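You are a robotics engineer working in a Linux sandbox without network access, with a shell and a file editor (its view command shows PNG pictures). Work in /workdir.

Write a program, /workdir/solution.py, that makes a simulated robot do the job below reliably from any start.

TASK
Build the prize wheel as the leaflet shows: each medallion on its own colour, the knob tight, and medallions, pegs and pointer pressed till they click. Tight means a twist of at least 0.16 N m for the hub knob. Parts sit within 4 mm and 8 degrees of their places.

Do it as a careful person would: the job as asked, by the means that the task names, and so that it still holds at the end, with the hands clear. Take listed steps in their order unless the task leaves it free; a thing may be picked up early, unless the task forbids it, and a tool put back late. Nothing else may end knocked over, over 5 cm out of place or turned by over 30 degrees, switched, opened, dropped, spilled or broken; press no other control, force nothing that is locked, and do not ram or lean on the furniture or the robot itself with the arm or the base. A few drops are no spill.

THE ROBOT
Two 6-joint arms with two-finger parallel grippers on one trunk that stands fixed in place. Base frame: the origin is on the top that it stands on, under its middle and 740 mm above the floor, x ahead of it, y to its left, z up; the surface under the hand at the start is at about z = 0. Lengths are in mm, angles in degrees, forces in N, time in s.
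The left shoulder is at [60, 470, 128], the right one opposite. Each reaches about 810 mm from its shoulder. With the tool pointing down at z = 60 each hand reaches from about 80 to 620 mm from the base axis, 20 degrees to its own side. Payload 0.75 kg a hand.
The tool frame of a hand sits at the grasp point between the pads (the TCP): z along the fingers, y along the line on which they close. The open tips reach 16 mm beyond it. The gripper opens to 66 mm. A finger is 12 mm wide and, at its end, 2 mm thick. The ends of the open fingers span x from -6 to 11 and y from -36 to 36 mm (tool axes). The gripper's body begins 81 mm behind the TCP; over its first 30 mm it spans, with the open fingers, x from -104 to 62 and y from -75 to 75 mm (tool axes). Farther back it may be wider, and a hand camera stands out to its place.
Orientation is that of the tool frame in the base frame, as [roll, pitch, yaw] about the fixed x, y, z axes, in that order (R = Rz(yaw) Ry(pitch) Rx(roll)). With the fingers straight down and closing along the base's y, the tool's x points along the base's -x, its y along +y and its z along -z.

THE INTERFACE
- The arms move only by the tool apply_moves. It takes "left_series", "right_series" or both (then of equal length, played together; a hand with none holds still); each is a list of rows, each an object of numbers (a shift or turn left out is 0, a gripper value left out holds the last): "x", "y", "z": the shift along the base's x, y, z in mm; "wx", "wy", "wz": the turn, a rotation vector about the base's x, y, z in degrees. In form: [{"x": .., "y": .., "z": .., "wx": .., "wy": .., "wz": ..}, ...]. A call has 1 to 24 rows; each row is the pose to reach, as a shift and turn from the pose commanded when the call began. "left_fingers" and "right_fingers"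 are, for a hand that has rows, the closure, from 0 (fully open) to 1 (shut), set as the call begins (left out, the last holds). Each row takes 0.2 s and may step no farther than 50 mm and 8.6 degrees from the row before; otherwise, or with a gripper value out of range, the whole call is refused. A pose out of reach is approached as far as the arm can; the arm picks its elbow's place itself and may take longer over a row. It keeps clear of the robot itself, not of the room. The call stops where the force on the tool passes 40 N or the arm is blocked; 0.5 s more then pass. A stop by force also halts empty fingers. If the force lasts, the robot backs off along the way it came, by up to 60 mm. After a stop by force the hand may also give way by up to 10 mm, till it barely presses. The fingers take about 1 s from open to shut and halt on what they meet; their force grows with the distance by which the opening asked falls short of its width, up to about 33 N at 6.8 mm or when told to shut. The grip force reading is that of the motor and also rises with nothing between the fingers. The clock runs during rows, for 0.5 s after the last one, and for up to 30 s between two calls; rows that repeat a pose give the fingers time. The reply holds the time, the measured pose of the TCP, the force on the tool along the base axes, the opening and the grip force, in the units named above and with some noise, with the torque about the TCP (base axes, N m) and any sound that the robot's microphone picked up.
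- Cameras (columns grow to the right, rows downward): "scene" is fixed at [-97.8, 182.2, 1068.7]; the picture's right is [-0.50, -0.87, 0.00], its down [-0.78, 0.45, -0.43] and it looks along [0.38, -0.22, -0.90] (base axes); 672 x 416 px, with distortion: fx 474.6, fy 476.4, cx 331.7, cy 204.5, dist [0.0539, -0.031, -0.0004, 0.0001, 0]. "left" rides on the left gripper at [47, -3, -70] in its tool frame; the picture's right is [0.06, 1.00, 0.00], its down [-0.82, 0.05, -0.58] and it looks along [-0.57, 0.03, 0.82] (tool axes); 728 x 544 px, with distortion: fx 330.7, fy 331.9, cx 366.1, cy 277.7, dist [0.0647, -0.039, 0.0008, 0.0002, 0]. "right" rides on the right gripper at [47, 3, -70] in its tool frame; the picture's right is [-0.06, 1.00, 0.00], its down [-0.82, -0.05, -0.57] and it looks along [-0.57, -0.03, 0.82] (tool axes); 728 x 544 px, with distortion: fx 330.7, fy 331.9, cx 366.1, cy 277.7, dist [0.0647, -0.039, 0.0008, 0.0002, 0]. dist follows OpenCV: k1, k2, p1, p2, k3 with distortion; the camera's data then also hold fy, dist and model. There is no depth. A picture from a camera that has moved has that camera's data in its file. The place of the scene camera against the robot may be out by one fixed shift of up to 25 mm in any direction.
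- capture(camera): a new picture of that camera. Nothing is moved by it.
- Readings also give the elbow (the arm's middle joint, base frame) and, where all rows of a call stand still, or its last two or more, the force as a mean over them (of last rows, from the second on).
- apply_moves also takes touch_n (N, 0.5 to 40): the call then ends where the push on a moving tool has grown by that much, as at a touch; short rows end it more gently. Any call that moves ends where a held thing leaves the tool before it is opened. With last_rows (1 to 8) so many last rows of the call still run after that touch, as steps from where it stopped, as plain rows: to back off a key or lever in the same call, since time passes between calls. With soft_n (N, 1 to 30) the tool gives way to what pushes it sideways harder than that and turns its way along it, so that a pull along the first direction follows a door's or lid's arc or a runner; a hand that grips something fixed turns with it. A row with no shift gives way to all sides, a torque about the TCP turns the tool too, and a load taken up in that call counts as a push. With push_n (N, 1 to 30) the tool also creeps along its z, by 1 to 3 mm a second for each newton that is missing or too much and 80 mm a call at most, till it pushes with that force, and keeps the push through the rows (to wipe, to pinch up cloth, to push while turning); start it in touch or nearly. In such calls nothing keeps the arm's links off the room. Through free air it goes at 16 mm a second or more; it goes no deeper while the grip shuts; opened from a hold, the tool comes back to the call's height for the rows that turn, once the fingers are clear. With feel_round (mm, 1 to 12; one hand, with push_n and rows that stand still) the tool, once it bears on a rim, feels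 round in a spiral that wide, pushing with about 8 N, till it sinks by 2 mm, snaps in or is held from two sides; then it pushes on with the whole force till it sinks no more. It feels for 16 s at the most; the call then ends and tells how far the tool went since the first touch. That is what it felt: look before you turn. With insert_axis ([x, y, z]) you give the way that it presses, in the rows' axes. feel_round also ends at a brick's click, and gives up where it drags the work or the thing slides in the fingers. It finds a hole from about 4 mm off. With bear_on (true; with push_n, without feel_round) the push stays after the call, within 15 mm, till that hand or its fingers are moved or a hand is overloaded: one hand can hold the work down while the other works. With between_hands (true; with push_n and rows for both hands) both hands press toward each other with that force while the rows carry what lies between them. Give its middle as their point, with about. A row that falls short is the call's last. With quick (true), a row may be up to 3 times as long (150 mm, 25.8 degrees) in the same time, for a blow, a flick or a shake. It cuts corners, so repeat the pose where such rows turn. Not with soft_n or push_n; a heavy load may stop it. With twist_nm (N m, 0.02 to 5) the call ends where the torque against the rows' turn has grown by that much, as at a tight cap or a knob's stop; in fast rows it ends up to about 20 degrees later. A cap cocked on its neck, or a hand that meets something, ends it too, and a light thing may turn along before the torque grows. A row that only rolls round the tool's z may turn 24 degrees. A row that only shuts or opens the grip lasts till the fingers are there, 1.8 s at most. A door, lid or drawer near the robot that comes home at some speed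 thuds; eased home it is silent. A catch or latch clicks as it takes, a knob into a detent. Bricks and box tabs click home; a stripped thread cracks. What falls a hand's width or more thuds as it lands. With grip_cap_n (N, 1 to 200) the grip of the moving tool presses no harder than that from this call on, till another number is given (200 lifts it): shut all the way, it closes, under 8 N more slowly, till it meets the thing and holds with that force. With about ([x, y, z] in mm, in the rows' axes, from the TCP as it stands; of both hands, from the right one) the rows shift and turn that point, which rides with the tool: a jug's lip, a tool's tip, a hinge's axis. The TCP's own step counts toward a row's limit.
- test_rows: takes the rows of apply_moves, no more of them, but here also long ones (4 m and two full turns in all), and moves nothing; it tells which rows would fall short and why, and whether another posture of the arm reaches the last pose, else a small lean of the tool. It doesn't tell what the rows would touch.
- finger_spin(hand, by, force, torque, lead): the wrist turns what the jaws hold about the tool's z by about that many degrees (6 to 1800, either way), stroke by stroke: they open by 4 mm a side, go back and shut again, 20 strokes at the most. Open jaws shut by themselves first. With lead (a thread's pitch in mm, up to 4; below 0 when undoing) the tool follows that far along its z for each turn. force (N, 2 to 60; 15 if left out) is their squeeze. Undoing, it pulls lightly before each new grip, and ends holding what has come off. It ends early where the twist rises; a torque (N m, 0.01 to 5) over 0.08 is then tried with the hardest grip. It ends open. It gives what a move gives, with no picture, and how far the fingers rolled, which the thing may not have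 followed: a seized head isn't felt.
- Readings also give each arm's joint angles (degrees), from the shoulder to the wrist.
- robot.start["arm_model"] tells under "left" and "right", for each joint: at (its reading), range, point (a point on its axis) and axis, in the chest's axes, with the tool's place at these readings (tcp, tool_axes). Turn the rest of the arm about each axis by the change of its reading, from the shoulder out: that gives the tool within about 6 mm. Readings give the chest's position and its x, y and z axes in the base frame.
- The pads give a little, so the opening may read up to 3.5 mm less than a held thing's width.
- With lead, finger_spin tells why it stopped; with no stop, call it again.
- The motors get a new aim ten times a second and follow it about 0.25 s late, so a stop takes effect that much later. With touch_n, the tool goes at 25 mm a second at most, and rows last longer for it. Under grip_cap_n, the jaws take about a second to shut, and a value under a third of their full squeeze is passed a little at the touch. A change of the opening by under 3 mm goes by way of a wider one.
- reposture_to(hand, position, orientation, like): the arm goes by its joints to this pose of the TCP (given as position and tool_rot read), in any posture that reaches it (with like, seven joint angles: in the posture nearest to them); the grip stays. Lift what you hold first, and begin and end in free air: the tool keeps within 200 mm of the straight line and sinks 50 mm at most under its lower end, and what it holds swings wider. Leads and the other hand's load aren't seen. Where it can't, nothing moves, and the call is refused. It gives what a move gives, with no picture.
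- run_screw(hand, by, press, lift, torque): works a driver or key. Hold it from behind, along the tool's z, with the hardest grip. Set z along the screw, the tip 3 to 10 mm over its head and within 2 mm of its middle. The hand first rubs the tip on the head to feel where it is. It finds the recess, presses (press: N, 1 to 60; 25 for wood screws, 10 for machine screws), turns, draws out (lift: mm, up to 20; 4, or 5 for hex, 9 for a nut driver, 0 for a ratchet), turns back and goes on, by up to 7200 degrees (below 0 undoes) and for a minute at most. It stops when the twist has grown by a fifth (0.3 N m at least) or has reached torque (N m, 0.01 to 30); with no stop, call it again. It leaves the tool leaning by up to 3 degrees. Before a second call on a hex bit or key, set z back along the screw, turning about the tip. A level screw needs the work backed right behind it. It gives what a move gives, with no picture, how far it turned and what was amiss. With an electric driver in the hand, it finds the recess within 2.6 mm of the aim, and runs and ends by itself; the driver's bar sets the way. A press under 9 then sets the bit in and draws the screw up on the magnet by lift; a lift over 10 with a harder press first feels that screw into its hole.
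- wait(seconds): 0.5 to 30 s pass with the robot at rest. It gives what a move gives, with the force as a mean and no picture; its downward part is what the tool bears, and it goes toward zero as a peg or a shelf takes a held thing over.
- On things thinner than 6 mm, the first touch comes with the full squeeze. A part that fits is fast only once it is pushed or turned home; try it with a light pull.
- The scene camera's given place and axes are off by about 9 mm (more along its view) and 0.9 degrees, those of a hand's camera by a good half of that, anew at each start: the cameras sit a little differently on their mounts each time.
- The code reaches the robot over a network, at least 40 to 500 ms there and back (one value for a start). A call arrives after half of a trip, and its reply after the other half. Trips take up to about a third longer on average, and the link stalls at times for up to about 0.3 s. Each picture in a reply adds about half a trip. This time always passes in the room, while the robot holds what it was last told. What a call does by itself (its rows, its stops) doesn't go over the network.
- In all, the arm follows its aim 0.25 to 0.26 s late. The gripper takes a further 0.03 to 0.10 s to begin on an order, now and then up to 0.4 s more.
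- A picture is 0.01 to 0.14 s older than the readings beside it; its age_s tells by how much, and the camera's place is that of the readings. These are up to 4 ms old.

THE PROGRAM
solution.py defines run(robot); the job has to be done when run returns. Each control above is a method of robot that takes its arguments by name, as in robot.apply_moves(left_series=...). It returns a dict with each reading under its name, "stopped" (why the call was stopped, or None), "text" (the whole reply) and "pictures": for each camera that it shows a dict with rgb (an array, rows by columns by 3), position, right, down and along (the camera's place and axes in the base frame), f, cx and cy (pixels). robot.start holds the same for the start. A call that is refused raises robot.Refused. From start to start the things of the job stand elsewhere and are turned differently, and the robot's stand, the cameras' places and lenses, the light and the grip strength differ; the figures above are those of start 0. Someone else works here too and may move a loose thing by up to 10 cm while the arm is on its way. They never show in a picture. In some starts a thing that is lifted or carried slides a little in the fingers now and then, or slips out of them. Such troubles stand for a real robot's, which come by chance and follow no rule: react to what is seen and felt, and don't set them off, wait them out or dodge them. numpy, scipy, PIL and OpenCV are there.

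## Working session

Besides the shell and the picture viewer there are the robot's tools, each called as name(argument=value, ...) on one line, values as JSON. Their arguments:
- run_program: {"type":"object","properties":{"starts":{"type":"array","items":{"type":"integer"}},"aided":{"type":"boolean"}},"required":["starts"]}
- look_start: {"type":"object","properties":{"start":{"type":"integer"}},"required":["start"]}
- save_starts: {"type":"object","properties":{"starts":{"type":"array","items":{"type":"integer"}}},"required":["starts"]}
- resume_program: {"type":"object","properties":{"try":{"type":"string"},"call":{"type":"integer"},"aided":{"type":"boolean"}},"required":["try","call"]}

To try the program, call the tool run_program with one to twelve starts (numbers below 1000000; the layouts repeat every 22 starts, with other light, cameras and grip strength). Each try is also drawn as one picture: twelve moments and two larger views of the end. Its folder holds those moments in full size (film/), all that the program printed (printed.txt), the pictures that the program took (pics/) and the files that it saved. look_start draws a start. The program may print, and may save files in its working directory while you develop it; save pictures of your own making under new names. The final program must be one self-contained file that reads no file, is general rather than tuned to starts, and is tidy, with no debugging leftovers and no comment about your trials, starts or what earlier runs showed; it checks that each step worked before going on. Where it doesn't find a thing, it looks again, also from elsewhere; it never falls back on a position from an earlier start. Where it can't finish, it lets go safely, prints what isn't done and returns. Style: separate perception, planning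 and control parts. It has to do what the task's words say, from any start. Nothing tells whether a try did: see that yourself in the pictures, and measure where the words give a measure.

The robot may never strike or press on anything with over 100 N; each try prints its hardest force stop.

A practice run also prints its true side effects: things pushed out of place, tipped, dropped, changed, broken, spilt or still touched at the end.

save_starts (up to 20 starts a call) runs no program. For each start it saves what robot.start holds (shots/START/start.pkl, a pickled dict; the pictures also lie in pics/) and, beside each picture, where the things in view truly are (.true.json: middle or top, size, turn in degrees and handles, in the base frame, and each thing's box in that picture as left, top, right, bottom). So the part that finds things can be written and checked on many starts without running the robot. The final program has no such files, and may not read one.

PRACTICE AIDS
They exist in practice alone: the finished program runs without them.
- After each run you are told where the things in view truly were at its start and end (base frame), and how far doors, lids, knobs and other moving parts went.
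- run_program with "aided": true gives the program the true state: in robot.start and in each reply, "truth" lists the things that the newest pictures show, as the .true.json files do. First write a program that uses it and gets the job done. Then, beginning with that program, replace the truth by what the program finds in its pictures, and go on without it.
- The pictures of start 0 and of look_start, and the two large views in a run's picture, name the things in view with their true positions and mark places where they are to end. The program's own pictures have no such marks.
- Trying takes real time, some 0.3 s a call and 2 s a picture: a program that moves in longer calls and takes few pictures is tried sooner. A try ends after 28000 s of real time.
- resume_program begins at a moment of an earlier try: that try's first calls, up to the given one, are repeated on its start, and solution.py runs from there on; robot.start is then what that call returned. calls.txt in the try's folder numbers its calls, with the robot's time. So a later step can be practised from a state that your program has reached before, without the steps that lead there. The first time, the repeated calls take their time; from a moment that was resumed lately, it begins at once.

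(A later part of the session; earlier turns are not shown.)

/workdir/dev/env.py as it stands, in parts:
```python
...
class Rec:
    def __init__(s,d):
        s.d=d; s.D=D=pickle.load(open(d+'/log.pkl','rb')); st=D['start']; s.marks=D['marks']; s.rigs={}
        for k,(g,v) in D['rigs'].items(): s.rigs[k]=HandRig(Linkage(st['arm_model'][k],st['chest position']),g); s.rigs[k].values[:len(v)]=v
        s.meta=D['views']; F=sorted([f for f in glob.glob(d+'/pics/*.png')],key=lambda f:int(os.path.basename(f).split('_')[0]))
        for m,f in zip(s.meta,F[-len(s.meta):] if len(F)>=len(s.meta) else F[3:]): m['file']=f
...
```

run_program(starts=[2211,2212,2213,2214,2215,2216,2217,2218,2219,2220,2221,2227])

```text
start 2211: the program ran to its end; ended at 1581 s after 841 calls; force stops 0; side effects: none; picture: runs/062_start2211/film.png
truly, at the start (base frame, mm): wheel base middle [310.0, 89.0, 45.0], turned -89.0 degrees; nylon bearing middle [364.0, -202.0, 10.0], turned -172.0 degrees; prize wheel middle [309.0, 407.0, 20.0], turned -82.0 degrees; long spacer middle [264.0, -135.0, 33.0], turned 42.0 degrees; red medallion middle [196.0, -393.0, 11.0], turned 77.0 degrees; yellow medallion middle [148.0, -164.0, 11.0], turned 159.0 degrees; green medallion middle [475.0, -317.0, 11.0], turned -69.0 degrees; blue medallion middle [132.0, -80.0, 11.0], turned 137.0 degrees; white medallion middle [115.0, -298.0, 11.0], turned 50.0 degrees; hub knob middle [280.0, -231.0, 13.0], turned 177.0 degrees; black medallion middle [460.0, 82.0, 11.0], turned -177.0 degrees; brass peg middle [267.0, -193.0, 19.0], turned 2.0 degrees; brass peg middle [479.0, -191.0, 15.0], turned 102.0 degrees; brass peg middle [107.0, -139.0, 15.0], turned -100.0 degrees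; brass peg middle [103.0, -254.0, 15.0], turned 159.0 degrees; brass peg middle [70.0, -248.0, 15.0], turned -151.0 degrees
truly, at the end (base frame, mm): wheel base middle [310.0, 89.0, 45.0], turned -89.0 degrees; prize wheel middle [310.0, 109.0, 50.0], turned -91.0 degrees; long spacer middle [311.0, -14.0, 51.0], turned 43.0 degrees; red medallion middle [309.0, 54.0, 53.0], turned -89.0 degrees; yellow medallion middle [357.0, 80.0, 53.0], turned 174.0 degrees; green medallion middle [358.0, 135.0, 53.0], turned 126.0 degrees; blue medallion middle [311.0, 164.0, 53.0], turned -150.0 degrees; white medallion middle [263.0, 137.0, 53.0], turned -85.0 degrees; hub knob middle [309.0, 109.0, 76.0], turned 95.0 degrees; black medallion middle [262.0, 82.0, 53.0], turned -147.0 degrees; brass peg middle [350.0, 37.0, 58.0], turned 31.0 degrees; brass peg middle [392.0, 107.0, 58.0], turned 161.0 degrees; brass peg middle [268.0, 39.0, 58.0], turned -100.0 degrees; brass peg middle [228.0, 110.0, 58.0], turned 37.0 degrees; brass peg middle [271.0, 180.0, 58.0], turned 135.0 degrees; brass peg middle [352.0, 179.0, 58.0], turned -22.0 degrees
the knob is twisted tight with 0.29 N m
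the pointer is 0.1 degrees off its place
the prize wheel is built

start 2212: the program ran to its end; ended at 2080 s after 896 calls; force stops 0; side effects: none; picture: runs/062_start2212/film.png
truly, at the start (base frame, mm): wheel base middle [358.0, 40.0, 45.0], turned -90.0 degrees; nylon bearing middle [273.0, -453.0, 6.0], turned 45.0 degrees; prize wheel middle [370.0, 302.0, 20.0], turned -69.0 degrees; long spacer middle [466.0, -193.0, 33.0], turned 176.0 degrees; red medallion middle [500.0, -48.0, 11.0], turned -116.0 degrees; yellow medallion middle [134.0, -310.0, 11.0], turned -140.0 degrees; green medallion middle [217.0, -157.0, 11.0], turned -42.0 degrees; blue medallion middle [503.0, -139.0, 11.0], turned 118.0 degrees; white medallion middle [505.0, 42.0, 11.0], turned 167.0 degrees; hub knob middle [453.0, -456.0, 9.0], turned 52.0 degrees; black medallion middle [421.0, -294.0, 15.0], turned -172.0 degrees; brass peg middle [326.0, -138.0, 19.0], turned 71.0 degrees; brass peg middle [425.0, -178.0, 19.0], turned 45.0 degrees; brass peg middle [524.0, -237.0, 15.0], turned -166.0 degrees; brass peg middle [159.0, -98.0, 15.0], turned 65.0 degrees; brass peg middle [431.0, -235.0, 19.0], turned 90.0 degrees
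truly, at the end (base frame, mm): wheel base middle [356.0, 42.0, 45.0], turned -90.0 degrees; prize wheel middle [357.0, 62.0, 50.0], turned -90.0 degrees; long spacer middle [357.0, -60.0, 51.0], turned -155.0 degrees; red medallion middle [356.0, 7.0, 53.0], turned -101.0 degrees; yellow medallion middle [404.0, 34.0, 53.0], turned 54.0 degrees; green medallion middle [405.0, 89.0, 53.0], turned 153.0 degrees; blue medallion middle [357.0, 117.0, 53.0], turned -2.0 degrees; white medallion middle [309.0, 90.0, 53.0], turned 151.0 degrees; hub knob middle [356.0, 62.0, 76.0], turned 62.0 degrees; black medallion middle [309.0, 35.0, 53.0], turned -172.0 degrees; brass peg middle [439.0, 61.0, 59.0], turned 177.0 degrees; brass peg middle [315.0, -8.0, 58.0], turned 155.0 degrees; brass peg middle [317.0, 133.0, 58.0], turned 103.0 degrees; brass peg middle [397.0, -9.0, 58.0], turned 140.0 degrees; brass peg middle [398.0, 133.0, 58.0], turned -150.0 degrees; brass peg middle [275.0, 63.0, 58.0], turned 53.0 degrees
setback: stopped in row 8 (left hand): the held thing left the tool; the commanded pose is now the measured one
the knob is twisted tight with 0.30 N m
the pointer is 0.0 degrees off its place
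the prize wheel is built

start 2213: the program ran to its end; ended at 1501 s after 762 calls; force stops 0; side effects: none; picture: runs/062_start2213/film.png
truly, at the start (base frame, mm): wheel base middle [258.0, 90.0, 45.0], turned -90.0 degrees; nylon bearing middle [31.0, -233.0, 6.0], turned 132.0 degrees; prize wheel middle [255.0, 389.0, 20.0], turned -80.0 degrees; long spacer middle [397.0, 150.0, 29.0], turned -8.0 degrees; red medallion middle [234.0, -431.0, 11.0], turned -96.0 degrees; yellow medallion middle [353.0, -129.0, 15.0], turned 178.0 degrees; green medallion middle [417.0, -389.0, 11.0], turned 164.0 degrees; blue medallion middle [409.0, -4.0, 11.0], turned -113.0 degrees; white medallion middle [201.0, -325.0, 15.0], turned -127.0 degrees; hub knob middle [297.0, -307.0, 13.0], turned 9.0 degrees; black medallion middle [399.0, 65.0, 11.0], turned 83.0 degrees; brass peg middle [125.0, -183.0, 15.0], turned 86.0 degrees; brass peg middle [178.0, -80.0, 19.0], turned -179.0 degrees; brass peg middle [88.0, -60.0, 15.0], turned -56.0 degrees; brass peg middle [289.0, -221.0, 19.0], turned -59.0 degrees; brass peg middle [416.0, -430.0, 15.0], turned -73.0 degrees
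truly, at the end (base frame, mm): wheel base middle [258.0, 90.0, 45.0], turned -90.0 degrees; prize wheel middle [258.0, 110.0, 50.0], turned -89.0 degrees; long spacer middle [257.0, -11.0, 51.0], turned -33.0 degrees; red medallion middle [259.0, 55.0, 53.0], turned -50.0 degrees; yellow medallion middle [306.0, 84.0, 53.0], turned -133.0 degrees; green medallion middle [305.0, 139.0, 53.0], turned -14.0 degrees; blue medallion middle [257.0, 165.0, 53.0], turned -96.0 degrees; white medallion middle [210.0, 137.0, 53.0], turned 159.0 degrees; hub knob middle [258.0, 110.0, 76.0], turned -24.0 degrees; black medallion middle [211.0, 82.0, 53.0], turned 117.0 degrees; brass peg middle [216.0, 180.0, 58.0], turned -120.0 degrees; brass peg middle [298.0, 182.0, 58.0], turned -28.0 degrees; brass peg middle [340.0, 112.0, 58.0], turned 39.0 degrees; brass peg middle [300.0, 40.0, 58.0], turned 127.0 degrees; brass peg middle [219.0, 39.0, 58.0], turned -73.0 degrees; brass peg middle [177.0, 108.0, 58.0], turned 178.0 degrees
the knob is twisted tight with 0.29 N m
the pointer is 0.1 degrees off its place
the prize wheel is built

start 2214: the program ran to its end; ended at 1482 s after 805 calls; force stops 0; side effects: none; picture: runs/062_start2214/film.png
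truly, at the start (base frame, mm): wheel base middle [358.0, 40.0, 45.0], turned -90.0 degrees; nylon bearing middle [517.0, -359.0, 6.0], turned -107.0 degrees; prize wheel middle [354.0, 347.0, 20.0], turned -89.0 degrees; red medallion middle [386.0, -180.0, 15.0], turned -145.0 degrees; yellow medallion middle [204.0, -152.0, 11.0], turned -138.0 degrees; green medallion middle [390.0, -243.0, 15.0], turned -157.0 degrees; blue medallion middle [511.0, -266.0, 11.0], turned -100.0 degrees; white medallion middle [149.0, -351.0, 11.0], turned 7.0 degrees; hub knob middle [507.0, -490.0, 9.0], turned -72.0 degrees; black medallion middle [307.0, -311.0, 15.0], turned 66.0 degrees; brass peg middle [241.0, -270.0, 15.0], turned -37.0 degrees; brass peg middle [294.0, -459.0, 15.0], turned -177.0 degrees; brass peg middle [208.0, -100.0, 15.0], turned 36.0 degrees; brass peg middle [201.0, -259.0, 15.0], turned -32.0 degrees; brass peg middle [432.0, -107.0, 15.0], turned -38.0 degrees; brass peg middle [319.0, -367.0, 19.0], turned 56.0 degrees
truly, at the end (base frame, mm): wheel base middle [358.0, 40.0, 45.0], turned -90.0 degrees; prize wheel middle [358.0, 59.0, 50.0], turned -90.0 degrees; long spacer middle [358.0, -63.0, 51.0], turned 149.0 degrees; red medallion middle [358.0, 4.0, 53.0], turned -100.0 degrees; yellow medallion middle [406.0, 31.0, 53.0], turned -108.0 degrees; green medallion middle [406.0, 86.0, 53.0], turned 22.0 degrees; blue medallion middle [358.0, 114.0, 53.0], turned 81.0 degrees; white medallion middle [311.0, 87.0, 53.0], turned 127.0 degrees; hub knob middle [358.0, 60.0, 76.0], turned -69.0 degrees; black medallion middle [310.0, 32.0, 53.0], turned 66.0 degrees; brass peg middle [399.0, -12.0, 58.0], turned -10.0 degrees; brass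 peg middle [440.0, 58.0, 58.0], turned 65.0 degrees; brass peg middle [317.0, -11.0, 58.0], turned -10.0 degrees; brass peg middle [318.0, 130.0, 58.0], turned -33.0 degrees; brass peg middle [276.0, 60.0, 58.0], turned -97.0 degrees; brass peg middle [399.0, 130.0, 58.0], turned -80.0 degrees
the knob is twisted tight with 0.42 N m
the pointer is 0.1 degrees off its place
the prize wheel is built

start 2215: the program ran to its end; ended at 1725 s after 858 calls; force stops 0; side effects: none; picture: runs/062_start2215/film.png
truly, at the start (base frame, mm): wheel base middle [308.0, 90.0, 45.0], turned -90.0 degrees; nylon bearing middle [467.0, -214.0, 6.0], turned -139.0 degrees; prize wheel middle [346.0, 390.0, 20.0], turned -74.0 degrees; long spacer middle [387.0, -201.0, 33.0], turned -120.0 degrees; red medallion middle [210.0, -371.0, 11.0], turned 139.0 degrees; yellow medallion middle [155.0, -139.0, 11.0], turned -130.0 degrees; green medallion middle [482.0, -296.0, 11.0], turned -168.0 degrees; blue medallion middle [384.0, -151.0, 15.0], turned -1.0 degrees; white medallion middle [282.0, -325.0, 15.0], turned -177.0 degrees; hub knob middle [75.0, -199.0, 9.0], turned -31.0 degrees; black medallion middle [127.0, -330.0, 11.0], turned 69.0 degrees; brass peg middle [392.0, -233.0, 19.0], turned -12.0 degrees; brass peg middle [219.0, -55.0, 15.0], turned -176.0 degrees; brass peg middle [122.0, -201.0, 15.0], turned 18.0 degrees; brass peg middle [404.0, -276.0, 10.0], turned -90.0 degrees; brass peg middle [329.0, -431.0, 15.0], turned -42.0 degrees
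truly, at the end (base frame, mm): wheel base middle [308.0, 90.0, 45.0], turned -90.0 degrees; prize wheel middle [308.0, 110.0, 50.0], turned -91.0 degrees; long spacer middle [308.0, -12.0, 51.0], turned -105.0 degrees; red medallion middle [307.0, 55.0, 53.0], turned -42.0 degrees; yellow medallion middle [355.0, 81.0, 53.0], turned -101.0 degrees; green medallion middle [356.0, 136.0, 53.0], turned -2.0 degrees; blue medallion middle [309.0, 165.0, 53.0], turned 119.0 degrees; white medallion middle [261.0, 138.0, 53.0], turned 122.0 degrees; hub knob middle [308.0, 110.0, 76.0], turned -161.0 degrees; black medallion middle [260.0, 83.0, 53.0], turned 100.0 degrees; brass peg middle [347.0, 39.0, 58.0], turned -1.0 degrees; brass peg middle [266.0, 39.0, 58.0], turned -136.0 degrees; brass peg middle [226.0, 111.0, 58.0], turned 48.0 degrees; brass peg middle [268.0, 181.0, 58.0], turned 90.0 degrees; brass peg middle [350.0, 180.0, 58.0], turned 120.0 degrees; brass peg middle [389.0, 108.0, 58.0], turned -169.0 degrees
the knob is twisted tight with 0.42 N m
setback: the black medallion is not where it was seen
the pointer is 1.1 degrees off its place
the prize wheel is built

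start 2216: the program ran to its end; ended at 1742 s after 842 calls; force stops 0; side effects: none; picture: runs/062_start2216/film.png
truly, at the start (base frame, mm): wheel base middle [308.0, 88.0, 45.0], turned -89.0 degrees; nylon bearing middle [208.0, -393.0, 6.0], turned 113.0 degrees; prize wheel middle [308.0, 388.0, 20.0], turned -84.0 degrees; long spacer middle [137.0, -254.0, 29.0], turned -46.0 degrees; red medallion middle [113.0, -304.0, 11.0], turned -3.0 degrees; yellow medallion middle [271.0, -105.0, 15.0], turned -27.0 degrees; green medallion middle [77.0, -215.0, 11.0], turned 175.0 degrees; blue medallion middle [142.0, -103.0, 11.0], turned 90.0 degrees; white medallion middle [465.0, -146.0, 11.0], turned 52.0 degrees; hub knob middle [324.0, -208.0, 13.0], turned 171.0 degrees; black medallion middle [462.0, -248.0, 11.0], turned -41.0 degrees; brass peg middle [171.0, -107.0, 6.0], turned 89.0 degrees; brass peg middle [272.0, -429.0, 15.0], turned -76.0 degrees; brass peg middle [356.0, -259.0, 19.0], turned 126.0 degrees; brass peg middle [439.0, -36.0, 15.0], turned 36.0 degrees; brass peg middle [440.0, -310.0, 15.0], turned 116.0 degrees
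truly, at the end (base frame, mm): wheel base middle [308.0, 88.0, 45.0], turned -89.0 degrees; prize wheel middle [309.0, 108.0, 50.0], turned -89.0 degrees; long spacer middle [310.0, -14.0, 51.0], turned -60.0 degrees; red medallion middle [310.0, 53.0, 53.0], turned -137.0 degrees; yellow medallion middle [357.0, 81.0, 53.0], turned 4.0 degrees; green medallion middle [356.0, 136.0, 53.0], turned -64.0 degrees; blue medallion middle [308.0, 162.0, 53.0], turned -149.0 degrees; white medallion middle [260.0, 134.0, 53.0], turned -22.0 degrees; hub knob middle [308.0, 108.0, 76.0], turned 115.0 degrees; black medallion middle [262.0, 79.0, 53.0], turned -102.0 degrees; brass peg middle [348.0, 179.0, 58.0], turned 65.0 degrees; brass peg middle [267.0, 177.0, 58.0], turned -150.0 degrees; brass peg middle [227.0, 106.0, 58.0], turned -172.0 degrees; brass peg middle [351.0, 38.0, 58.0], turned 98.0 degrees; brass peg middle [391.0, 109.0, 58.0], turned 177.0 degrees; brass peg middle [269.0, 36.0, 58.0], turned 174.0 degrees
the knob is twisted tight with 0.43 N m
the pointer is 0.4 degrees off its place
the prize wheel is built

start 2217: the program ran to its end; ended at 1618 s after 825 calls; force stops 0; side effects: none; picture: runs/062_start2217/film.png
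truly, at the start (base frame, mm): wheel base middle [358.0, 40.0, 45.0], turned -90.0 degrees; nylon bearing middle [506.0, -298.0, 6.0], turned -10.0 degrees; prize wheel middle [394.0, 309.0, 20.0], turned -75.0 degrees; long spacer middle [502.0, -417.0, 29.0], turned 66.0 degrees; red medallion middle [307.0, -271.0, 15.0], turned 38.0 degrees; yellow medallion middle [187.0, -270.0, 11.0], turned -111.0 degrees; green medallion middle [516.0, -138.0, 11.0], turned -52.0 degrees; blue medallion middle [266.0, -219.0, 15.0], turned -113.0 degrees; white medallion middle [179.0, -93.0, 11.0], turned 10.0 degrees; hub knob middle [380.0, -494.0, 9.0], turned 133.0 degrees; black medallion middle [339.0, -347.0, 15.0], turned 50.0 degrees; brass peg middle [445.0, -106.0, 15.0], turned 100.0 degrees; brass peg middle [202.0, -152.0, 15.0], turned 63.0 degrees; brass peg middle [208.0, -428.0, 15.0], turned -8.0 degrees; brass peg middle [300.0, -353.0, 19.0], turned -68.0 degrees; brass peg middle [515.0, -55.0, 15.0], turned 62.0 degrees
truly, at the end (base frame, mm): wheel base middle [358.0, 40.0, 45.0], turned -90.0 degrees; prize wheel middle [358.0, 60.0, 50.0], turned -89.0 degrees; long spacer middle [358.0, -63.0, 51.0], turned 127.0 degrees; red medallion middle [359.0, 5.0, 53.0], turned 175.0 degrees; yellow medallion middle [406.0, 33.0, 53.0], turned 26.0 degrees; green medallion middle [406.0, 88.0, 53.0], turned 129.0 degrees; blue medallion middle [358.0, 115.0, 53.0], turned 70.0 degrees; white medallion middle [310.0, 87.0, 53.0], turned 40.0 degrees; hub knob middle [358.0, 60.0, 76.0], turned 143.0 degrees; black medallion middle [311.0, 32.0, 53.0], turned 125.0 degrees; brass peg middle [400.0, -10.0, 58.0], turned 102.0 degrees; brass peg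 middle [440.0, 60.0, 58.0], turned 92.0 degrees; brass peg middle [317.0, 130.0, 58.0], turned 6.0 degrees; brass peg middle [276.0, 59.0, 58.0], turned 23.0 degrees; brass peg middle [318.0, -12.0, 58.0], turned 124.0 degrees; brass peg middle [398.0, 130.0, 59.0], turned -42.0 degrees
the knob is twisted tight with 0.33 N m
setback: the red medallion is not where it was seen
the pointer is 0.1 degrees off its place
the prize wheel is built

start 2218: the program ran to its end; ended at 1846 s after 930 calls; force stops 0; side effects: none; picture: runs/062_start2218/film.png
truly, at the start (base frame, mm): wheel base middle [308.0, 90.0, 45.0], turned -90.0 degrees; nylon bearing middle [301.0, -273.0, 10.0], turned 53.0 degrees; prize wheel middle [331.0, 365.0, 20.0], turned -66.0 degrees; long spacer middle [173.0, -139.0, 29.0], turned -33.0 degrees; red medallion middle [352.0, -406.0, 11.0], turned 117.0 degrees; yellow medallion middle [128.0, -178.0, 11.0], turned 172.0 degrees; green medallion middle [465.0, -142.0, 11.0], turned 152.0 degrees; blue medallion middle [165.0, -30.0, 11.0], turned -9.0 degrees; white medallion middle [381.0, -275.0, 15.0], turned 83.0 degrees; hub knob middle [480.0, -245.0, 9.0], turned 128.0 degrees; black medallion middle [171.0, -258.0, 11.0], turned -67.0 degrees; brass peg middle [328.0, -88.0, 10.0], turned 0.0 degrees; brass peg middle [380.0, -211.0, 19.0], turned 111.0 degrees; brass peg middle [259.0, -50.0, 8.0], turned 118.0 degrees; brass peg middle [441.0, -1.0, 15.0], turned 82.0 degrees; brass peg middle [257.0, -338.0, 19.0], turned 30.0 degrees
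truly, at the end (base frame, mm): wheel base middle [309.0, 90.0, 45.0], turned -90.0 degrees; prize wheel middle [309.0, 109.0, 50.0], turned -90.0 degrees; long spacer middle [308.0, -12.0, 51.0], turned -48.0 degrees; red medallion middle [309.0, 54.0, 53.0], turned -169.0 degrees; yellow medallion middle [356.0, 82.0, 53.0], turned -41.0 degrees; green medallion middle [356.0, 137.0, 53.0], turned -44.0 degrees; blue medallion middle [309.0, 164.0, 53.0], turned 20.0 degrees; white medallion middle [261.0, 137.0, 53.0], turned 23.0 degrees; hub knob middle [309.0, 110.0, 76.0], turned 98.0 degrees; black medallion middle [261.0, 82.0, 53.0], turned -143.0 degrees; brass peg middle [268.0, 180.0, 59.0], turned -35.0 degrees; brass peg middle [391.0, 109.0, 58.0], turned 153.0 degrees; brass peg middle [350.0, 180.0, 59.0], turned -72.0 degrees; brass peg middle [268.0, 39.0, 58.0], turned 144.0 degrees; brass peg middle [227.0, 110.0, 58.0], turned 104.0 degrees; brass peg middle [350.0, 39.0, 58.0], turned -29.0 degrees
the knob is twisted tight with 0.39 N m
setback: the peg is not where it was seen
the pointer is 0.3 degrees off its place
the prize wheel is built

start 2219: the program ran to its end; ended at 1582 s after 802 calls; force stops 0; side effects: none; picture: runs/062_start2219/film.png
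truly, at the start (base frame, mm): wheel base middle [371.0, 99.0, 45.0], turned -90.0 degrees; nylon bearing middle [290.0, -387.0, 6.0], turned -116.0 degrees; prize wheel middle [365.0, 381.0, 20.0], turned -55.0 degrees; long spacer middle [179.0, -158.0, 29.0], turned 100.0 degrees; red medallion middle [347.0, -166.0, 15.0], turned 107.0 degrees; yellow medallion middle [161.0, -299.0, 11.0], turned -146.0 degrees; green medallion middle [450.0, -195.0, 15.0], turned -91.0 degrees; blue medallion middle [333.0, -88.0, 15.0], turned -47.0 degrees; white medallion middle [445.0, -147.0, 15.0], turned 132.0 degrees; hub knob middle [382.0, -429.0, 9.0], turned 161.0 degrees; black medallion middle [233.0, -235.0, 11.0], turned 132.0 degrees; brass peg middle [220.0, 5.0, 15.0], turned -105.0 degrees; brass peg middle [129.0, -228.0, 15.0], turned -122.0 degrees; brass peg middle [180.0, -202.0, 15.0], turned 129.0 degrees; brass peg middle [441.0, -392.0, 15.0], turned -103.0 degrees; brass peg middle [511.0, -180.0, 15.0], turned 137.0 degrees
truly, at the end (base frame, mm): wheel base middle [371.0, 99.0, 45.0], turned -90.0 degrees; prize wheel middle [372.0, 119.0, 50.0], turned -91.0 degrees; long spacer middle [371.0, -2.0, 51.0], turned 83.0 degrees; red medallion middle [371.0, 64.0, 53.0], turned 121.0 degrees; yellow medallion middle [419.0, 91.0, 53.0], turned -28.0 degrees; green medallion middle [420.0, 146.0, 53.0], turned 86.0 degrees; blue medallion middle [372.0, 174.0, 53.0], turned -34.0 degrees; white medallion middle [324.0, 147.0, 53.0], turned 55.0 degrees; hub knob middle [371.0, 119.0, 76.0], turned 161.0 degrees; black medallion middle [324.0, 92.0, 53.0], turned 101.0 degrees; brass peg middle [454.0, 118.0, 58.0], turned 56.0 degrees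; brass peg middle [290.0, 120.0, 58.0], turned 164.0 degrees; brass peg middle [330.0, 49.0, 58.0], turned -155.0 degrees; brass peg middle [332.0, 190.0, 58.0], turned -117.0 degrees; brass peg middle [413.0, 190.0, 58.0], turned -47.0 degrees; brass peg middle [412.0, 48.0, 58.0], turned -78.0 degrees
the knob is twisted tight with 0.38 N m
the pointer is 0.1 degrees off its place
the prize wheel is built

start 2220: the program ran to its end; ended at 1710 s after 857 calls; force stops 0; side effects: none; picture: runs/062_start2220/film.png
truly, at the start (base frame, mm): wheel base middle [358.0, 90.0, 45.0], turned -90.0 degrees; nylon bearing middle [458.0, -409.0, 6.0], turned -120.0 degrees; prize wheel middle [379.0, 399.0, 20.0], turned -58.0 degrees; long spacer middle [508.0, -26.0, 29.0], turned 14.0 degrees; red medallion middle [339.0, -196.0, 15.0], turned 43.0 degrees; yellow medallion middle [502.0, 82.0, 11.0], turned 5.0 degrees; green medallion middle [316.0, -426.0, 11.0], turned 9.0 degrees; blue medallion middle [518.0, -229.0, 11.0], turned 136.0 degrees; white medallion middle [573.0, -267.0, 11.0], turned 22.0 degrees; hub knob middle [147.0, -68.0, 9.0], turned 10.0 degrees; black medallion middle [511.0, -78.0, 11.0], turned -70.0 degrees; brass peg middle [440.0, -146.0, 19.0], turned -164.0 degrees; brass peg middle [226.0, -395.0, 15.0], turned 141.0 degrees; brass peg middle [222.0, -264.0, 6.0], turned 90.0 degrees; brass peg middle [438.0, -107.0, 19.0], turned -93.0 degrees; brass peg middle [398.0, -280.0, 19.0], turned 133.0 degrees
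truly, at the end (base frame, mm): wheel base middle [358.0, 90.0, 45.0], turned -90.0 degrees; prize wheel middle [358.0, 110.0, 50.0], turned -90.0 degrees; long spacer middle [359.0, -12.0, 51.0], turned 29.0 degrees; red medallion middle [359.0, 55.0, 53.0], turned 57.0 degrees; yellow medallion middle [406.0, 83.0, 53.0], turned 6.0 degrees; green medallion middle [406.0, 138.0, 53.0], turned -112.0 degrees; blue medallion middle [358.0, 165.0, 53.0], turned 17.0 degrees; white medallion middle [310.0, 137.0, 53.0], turned -83.0 degrees; hub knob middle [358.0, 110.0, 76.0], turned 37.0 degrees; black medallion middle [311.0, 82.0, 53.0], turned -55.0 degrees; brass peg middle [317.0, 180.0, 58.0], turned 61.0 degrees; brass peg middle [318.0, 39.0, 58.0], turned -162.0 degrees; brass peg middle [440.0, 110.0, 59.0], turned 80.0 degrees; brass peg middle [399.0, 181.0, 58.0], turned 133.0 degrees; brass peg middle [276.0, 109.0, 58.0], turned 103.0 degrees; brass peg middle [400.0, 39.0, 58.0], turned -33.0 degrees
the knob is twisted tight with 0.30 N m
the pointer is 0.6 degrees off its place
the prize wheel is built

start 2221: the program ran to its end; ended at 1643 s after 811 calls; force stops 0; side effects: none; picture: runs/062_start2221/film.png
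truly, at the start (base frame, mm): wheel base middle [213.0, 81.0, 45.0], turned -89.0 degrees; nylon bearing middle [-25.0, -268.0, 6.0], turned -136.0 degrees; prize wheel middle [240.0, 354.0, 20.0], turned -74.0 degrees; long spacer middle [365.0, -35.0, 29.0], turned 92.0 degrees; red medallion middle [221.0, -230.0, 15.0], turned -99.0 degrees; yellow medallion middle [200.0, -278.0, 15.0], turned 141.0 degrees; green medallion middle [175.0, -204.0, 15.0], turned -112.0 degrees; blue medallion middle [59.0, -237.0, 11.0], turned 6.0 degrees; white medallion middle [359.0, -93.0, 11.0], turned -11.0 degrees; hub knob middle [371.0, -212.0, 9.0], turned -77.0 degrees; black medallion middle [182.0, -405.0, 11.0], turned 94.0 degrees; brass peg middle [183.0, -152.0, 19.0], turned 106.0 degrees; brass peg middle [357.0, -283.0, 15.0], turned 137.0 degrees; brass peg middle [107.0, -79.0, 19.0], turned 3.0 degrees; brass peg middle [172.0, -127.0, 19.0], turned -2.0 degrees; brass peg middle [36.0, -352.0, 15.0], turned 39.0 degrees
truly, at the end (base frame, mm): wheel base middle [213.0, 81.0, 45.0], turned -89.0 degrees; prize wheel middle [213.0, 101.0, 50.0], turned -94.0 degrees; long spacer middle [214.0, -21.0, 51.0], turned 109.0 degrees; red medallion middle [209.0, 46.0, 53.0], turned -58.0 degrees; yellow medallion middle [258.0, 70.0, 53.0], turned -176.0 degrees; green medallion middle [262.0, 125.0, 53.0], turned -56.0 degrees; blue medallion middle [217.0, 156.0, 53.0], turned -177.0 degrees; white medallion middle [167.0, 132.0, 53.0], turned 28.0 degrees; hub knob middle [213.0, 101.0, 76.0], turned -23.0 degrees; black medallion middle [163.0, 77.0, 53.0], turned -134.0 degrees; brass peg middle [295.0, 95.0, 58.0], turned -18.0 degrees; brass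 peg middle [249.0, 28.0, 58.0], turned -137.0 degrees; brass peg middle [177.0, 174.0, 58.0], turned 163.0 degrees; brass peg middle [259.0, 169.0, 58.0], turned 174.0 degrees; brass peg middle [167.0, 33.0, 58.0], turned -25.0 degrees; brass peg middle [131.0, 107.0, 58.0], turned -97.0 degrees
the knob is twisted tight with 0.35 N m
the pointer is 0.3 degrees off its place
the prize wheel is built

start 2227: the program ran to its end; ended at 2029 s after 916 calls; force stops 0; side effects: none; picture: runs/062_start2227/film.png
truly, at the start (base frame, mm): wheel base middle [308.0, 90.0, 45.0], turned -90.0 degrees; nylon bearing middle [328.0, -412.0, 6.0], turned 49.0 degrees; prize wheel middle [324.0, 401.0, 20.0], turned -67.0 degrees; long spacer middle [274.0, -215.0, 33.0], turned -10.0 degrees; red medallion middle [276.0, -120.0, 15.0], turned 20.0 degrees; yellow medallion middle [482.0, -236.0, 11.0], turned 26.0 degrees; green medallion middle [134.0, -96.0, 11.0], turned -98.0 degrees; blue medallion middle [171.0, -349.0, 11.0], turned -51.0 degrees; white medallion middle [289.0, -169.0, 15.0], turned 162.0 degrees; hub knob middle [391.0, -130.0, 13.0], turned -30.0 degrees; black medallion middle [471.0, -143.0, 11.0], turned -140.0 degrees; brass peg middle [136.0, -221.0, 15.0], turned 109.0 degrees; brass peg middle [216.0, -210.0, 10.0], turned 149.0 degrees; brass peg middle [311.0, -253.0, 19.0], turned 61.0 degrees; brass peg middle [283.0, -295.0, 19.0], turned 86.0 degrees; brass peg middle [141.0, -290.0, 15.0], turned -33.0 degrees
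truly, at the end (base frame, mm): wheel base middle [309.0, 90.0, 45.0], turned -90.0 degrees; prize wheel middle [309.0, 110.0, 50.0], turned -92.0 degrees; long spacer middle [309.0, -13.0, 51.0], turned -4.0 degrees; red medallion middle [307.0, 55.0, 53.0], turned 34.0 degrees; yellow medallion middle [356.0, 80.0, 53.0], turned 144.0 degrees; green medallion middle [358.0, 135.0, 53.0], turned -129.0 degrees; blue medallion middle [311.0, 164.0, 53.0], turned 37.0 degrees; white medallion middle [262.0, 139.0, 53.0], turned 70.0 degrees; hub knob middle [309.0, 110.0, 76.0], turned -71.0 degrees; black medallion middle [261.0, 84.0, 53.0], turned 143.0 degrees; brass peg middle [270.0, 182.0, 58.0], turned -57.0 degrees; brass peg middle [347.0, 37.0, 59.0], turned 106.0 degrees; brass peg middle [352.0, 179.0, 58.0], turned -77.0 degrees; brass peg middle [391.0, 107.0, 58.0], turned -35.0 degrees; brass peg middle [227.0, 112.0, 58.0], turned -95.0 degrees; brass peg middle [266.0, 40.0, 58.0], turned -103.0 degrees
the knob is twisted tight with 0.37 N m
setback: the peg lies otherwise than it seemed to
the pointer is 0.6 degrees off its place
the prize wheel is built
```

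```bash
cd /workdir; cat dev/endsheet.py; ls runs/062_start2212 runs/062_start2212/film
```

```text
import sys,glob,cv2,numpy as np
ims=[]
for d in sorted(glob.glob('runs/%s_*'%sys.argv[1])):
    im=cv2.imread(d+'/film.png'); ims.append((d,im))
print(ims[0][1].shape)
runs/062_start2212:
calls.txt
film
film.png
pics
printed.txt
solution.py

runs/062_start2212/film:
00_0s.png
01_72s.png
02_192s.png
03_371s.png
04_574s.png
05_797s.png
06_1058s.png
07_1297s.png
08_1506s.png
09_1660s.png
10_1938s.png
11_2080s.png
```

View /workdir/runs/062_start2212/film.png

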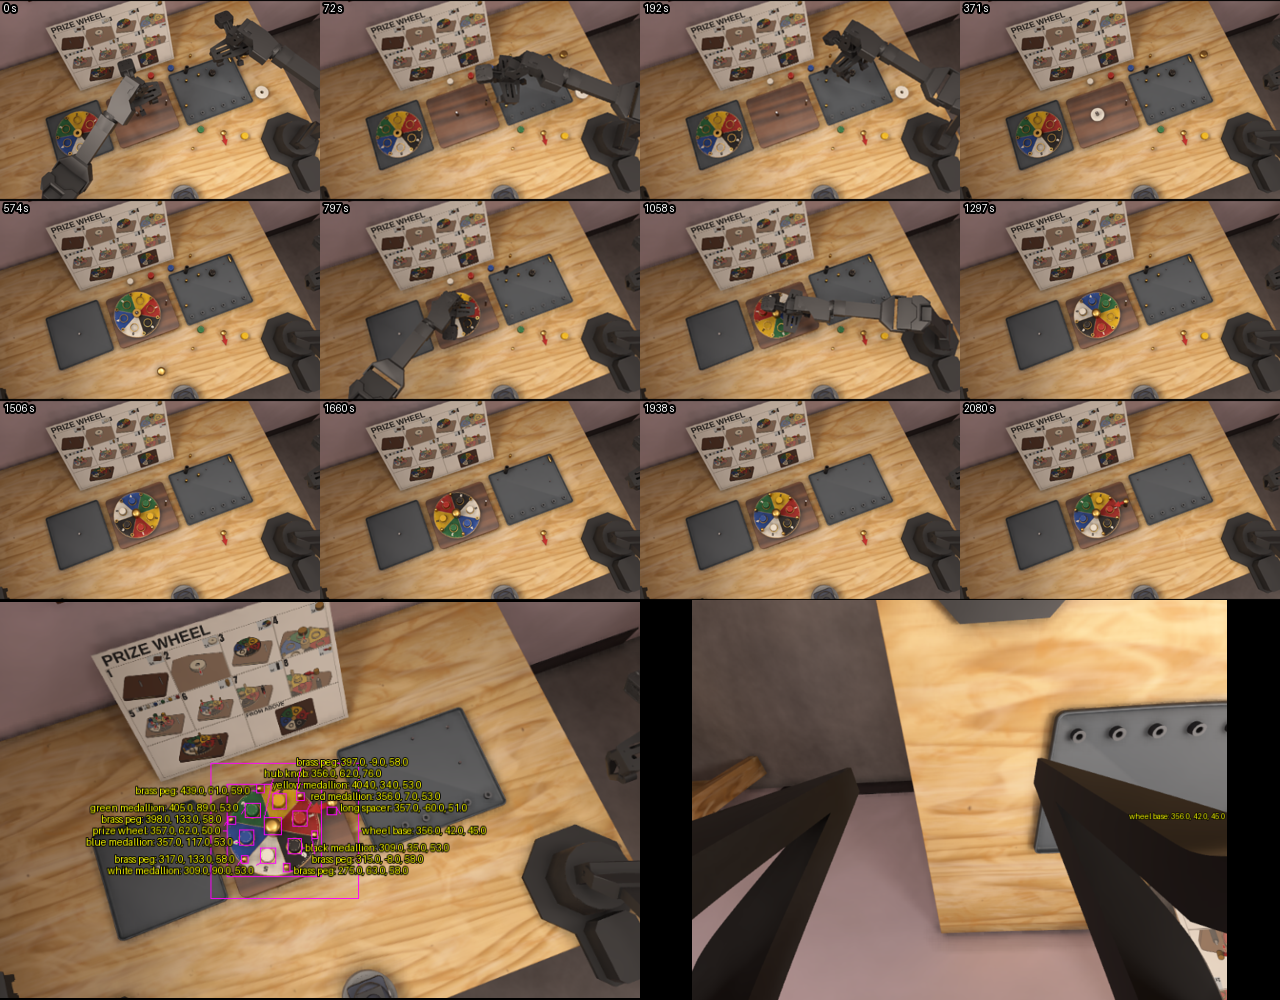

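```bash
cd /workdir; md5sum solution.py /tmp/final_v2.py runs/062_start2212/solution.py; python3 - <<'E'
import glob,cv2,numpy as np,os
A=[];B=[]
for d in sorted(glob.glob('runs/062_*')):
    im=cv2.imread(sorted(glob.glob(d+'/film/*.png'))[-1]); h,w=im.shape[:2]
    a=cv2.resize(im[int(.12*h):int(.95*h),int(.08*w):int(.9*w)],(480,300),interpolation=cv2.INTER_CUBIC); cv2.putText(a,d[-4:],(4,16),0,.55,(0,255,255),2); A.append(a)
    F=sorted([f for f in glob.glob(d+'/pics/*.png') if 'scene' not in f],key=lambda f:int(os.path.basename(f).split('_')[0]))
    b=cv2.resize(cv2.imread(F[-2])[::-1,::-1],(480,359),interpolation=cv2.INTER_AREA); cv2.putText(b,d[-4:],(4,16),0,.55,(0,255,255),2); B.append(b)
for n,L in (('a',A),('b',B)): cv2.imwrite('out/%s.png'%n,np.vstack([np.hstack(L[i:i+4]) for i in (0,4,8)]))
E
```

```text
ff781b705a23254fc7780b2ef646f2f7  solution.py
ff781b705a23254fc7780b2ef646f2f7  /tmp/final_v2.py
ff781b705a23254fc7780b2ef646f2f7  runs/062_start2212/solution.py
```

View /workdir/out/a.png

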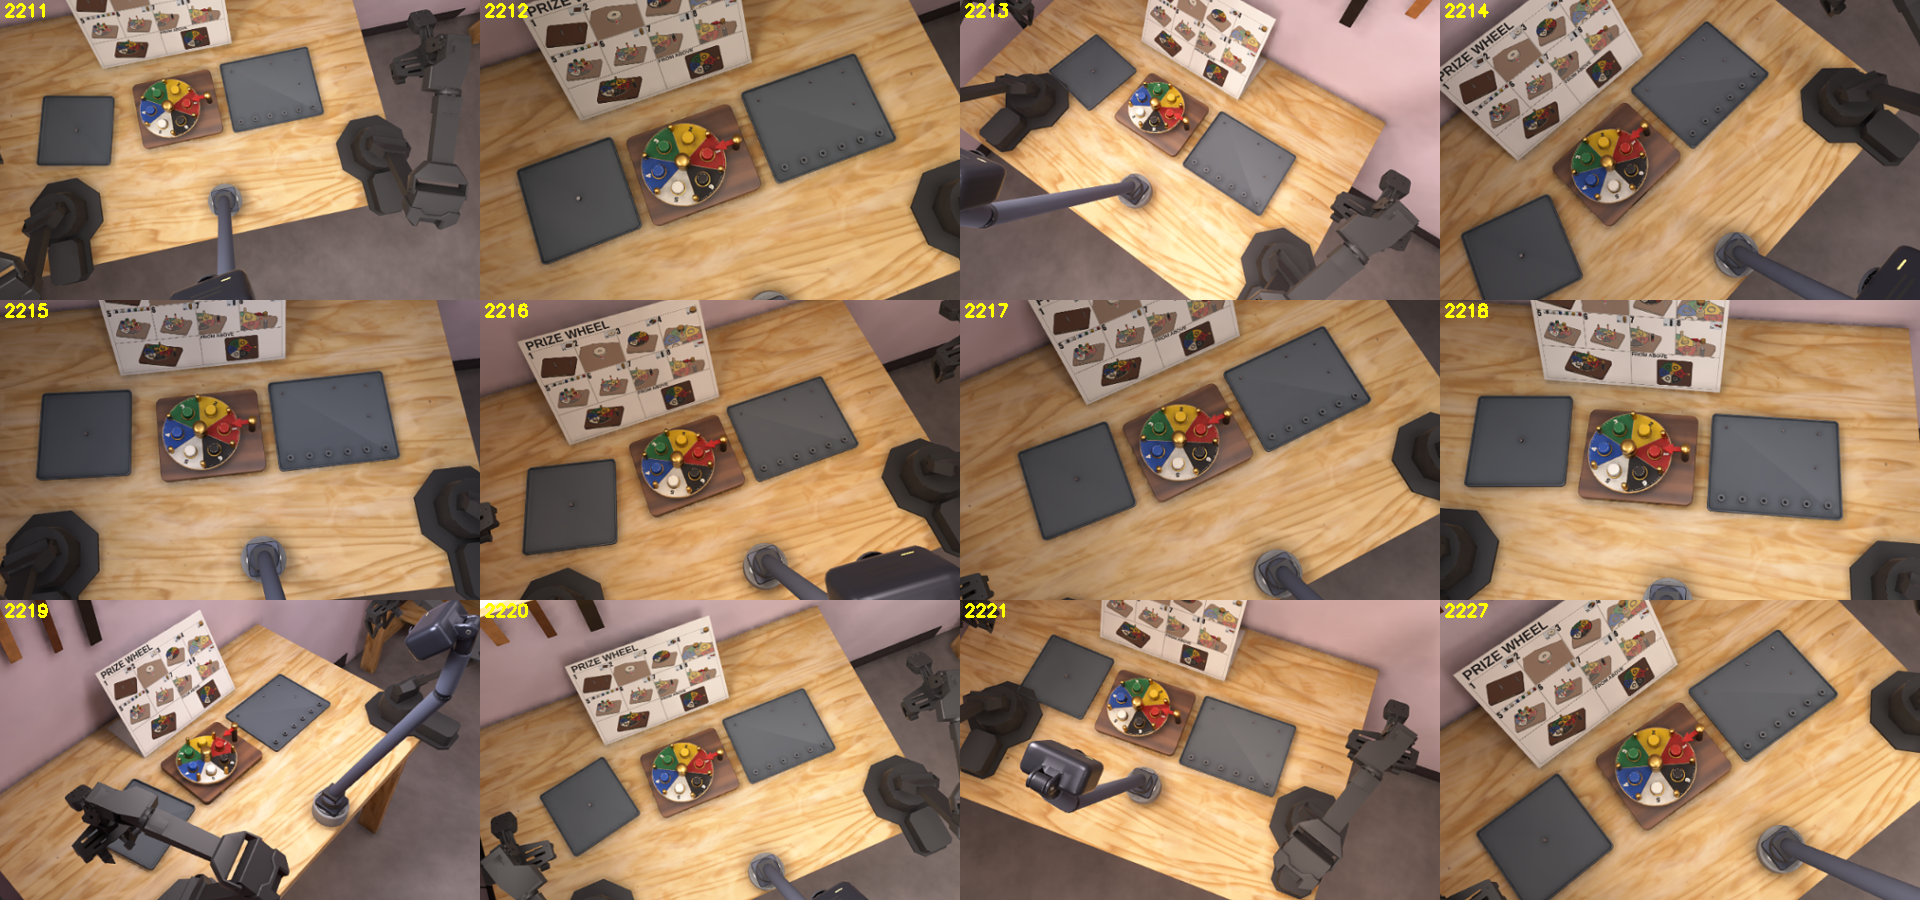

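View /workdir/out/b.png

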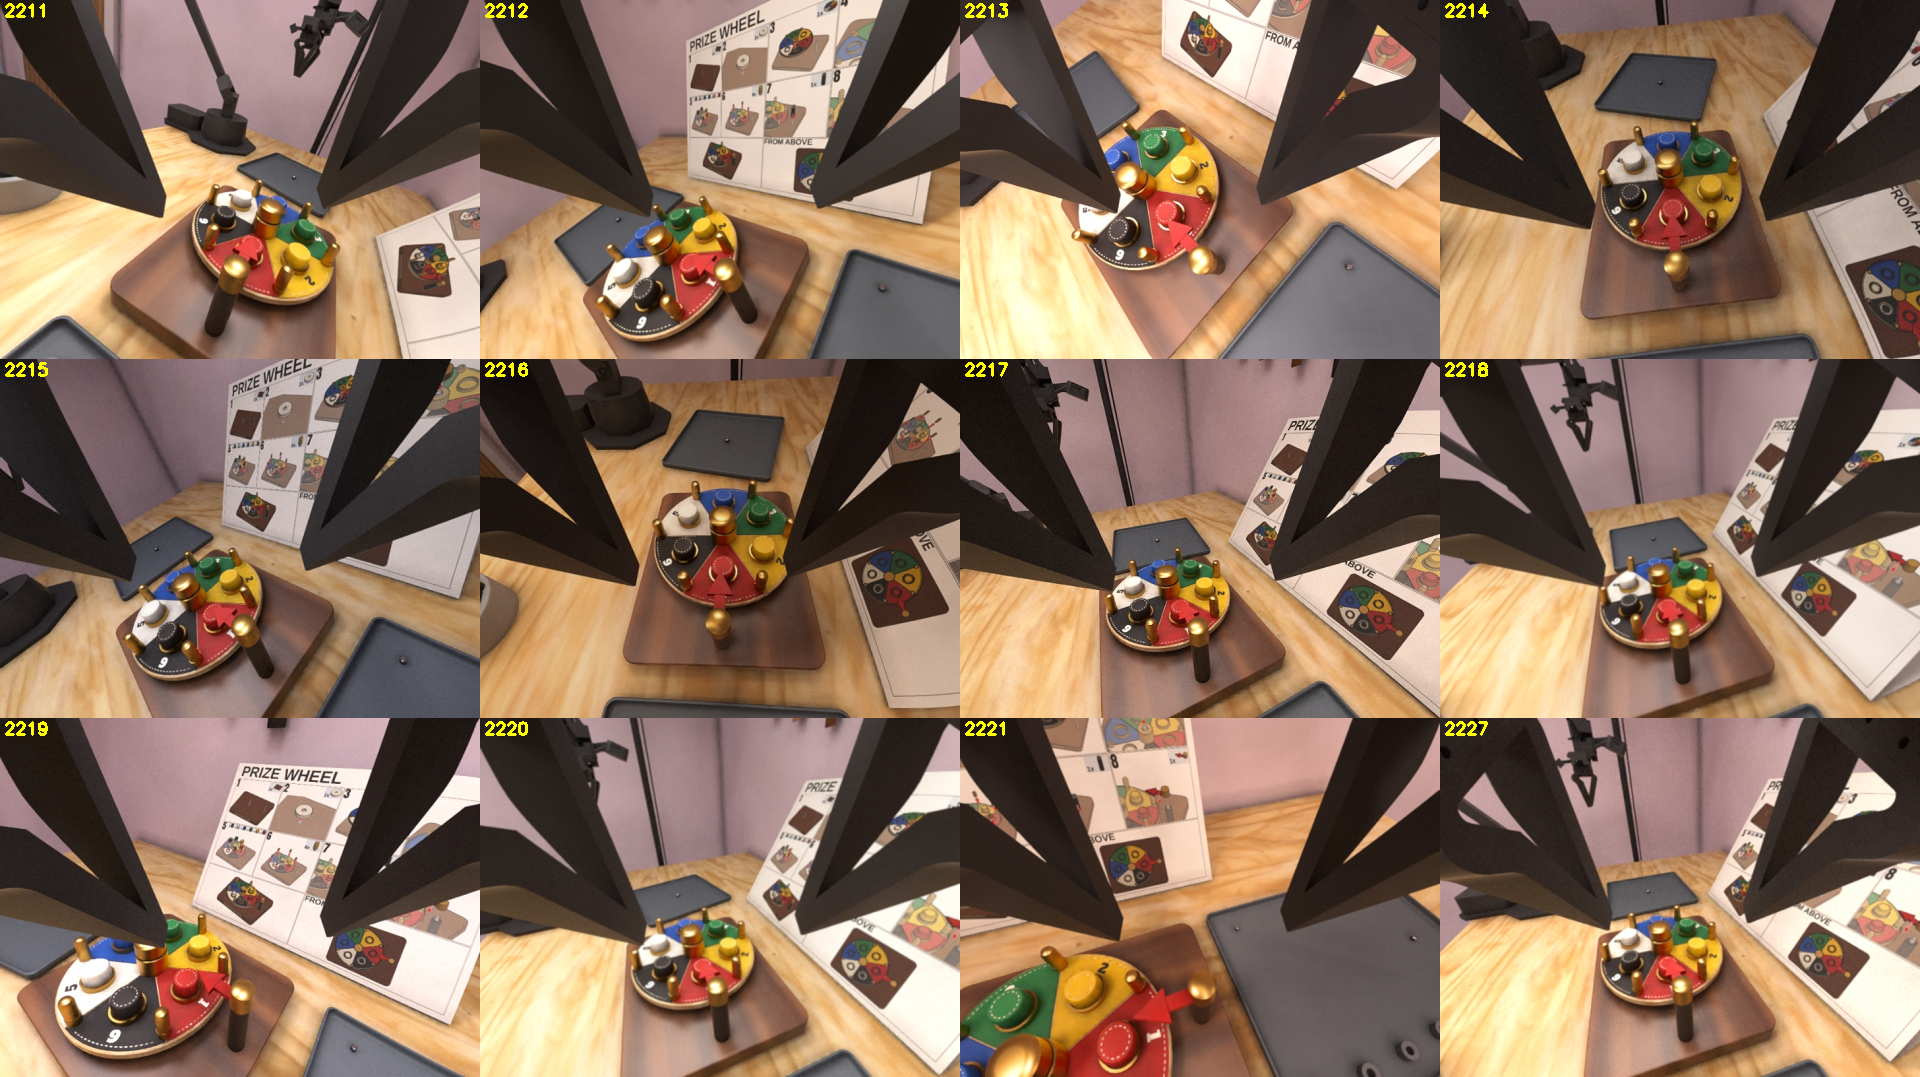

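```bash
cd /workdir; python3 - <<'E'
import glob,cv2,numpy as np,os,json
def pics(d): return sorted(glob.glob('runs/%s/pics/*.png'%d),key=lambda f:int(os.path.basename(f).split('_')[0]))
def mont(F,name,cols=6,size=(320,239)):
    L=[]
    for f in F:
        im=cv2.imread(f); im=im if 'scene' in f else im[::-1,::-1]
        b=cv2.resize(im,size,interpolation=cv2.INTER_AREA); cv2.putText(b,os.path.basename(f)[:-4],(4,14),0,.45,(0,255,255),1); L.append(b)
    while len(L)%cols: L.append(L[0]*0)
    cv2.imwrite(name,np.vstack([np.hstack(L[i:i+cols]) for i in range(0,len(L),cols)]))
F=pics('062_start2212'); print(len(F),[os.path.basename(f)[:-4] for f in F if 'scene' in f])
S=[i for i,f in enumerate(F[:-1]) if 'scene' in f and 'scene' in F[i+1]]; print([F[i] for i in S])
i=[i for i in S if i>45][0]; mont(F[i-8:i+10],'out/a.png')
F=pics('062_start2221'); print(len(F)); mont(F[-30:],'out/b.png')
E
```

```text
188 ['000_scene', '004_scene', '157_scene', '158_scene', '193_scene', '214_scene', '229_scene', '265_scene', '292_scene', '405_scene', '406_scene', '433_scene', '476_scene', '512_scene', '571_scene', '606_scene', '642_scene', '671_scene', '702_scene', '729_scene', '772_scene', '798_scene', '823_scene', '848_scene', '887_scene', '917_scene', '953_scene']
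['runs/062_start2212/pics/157_scene.png', 'runs/062_start2212/pics/405_scene.png']
172
```

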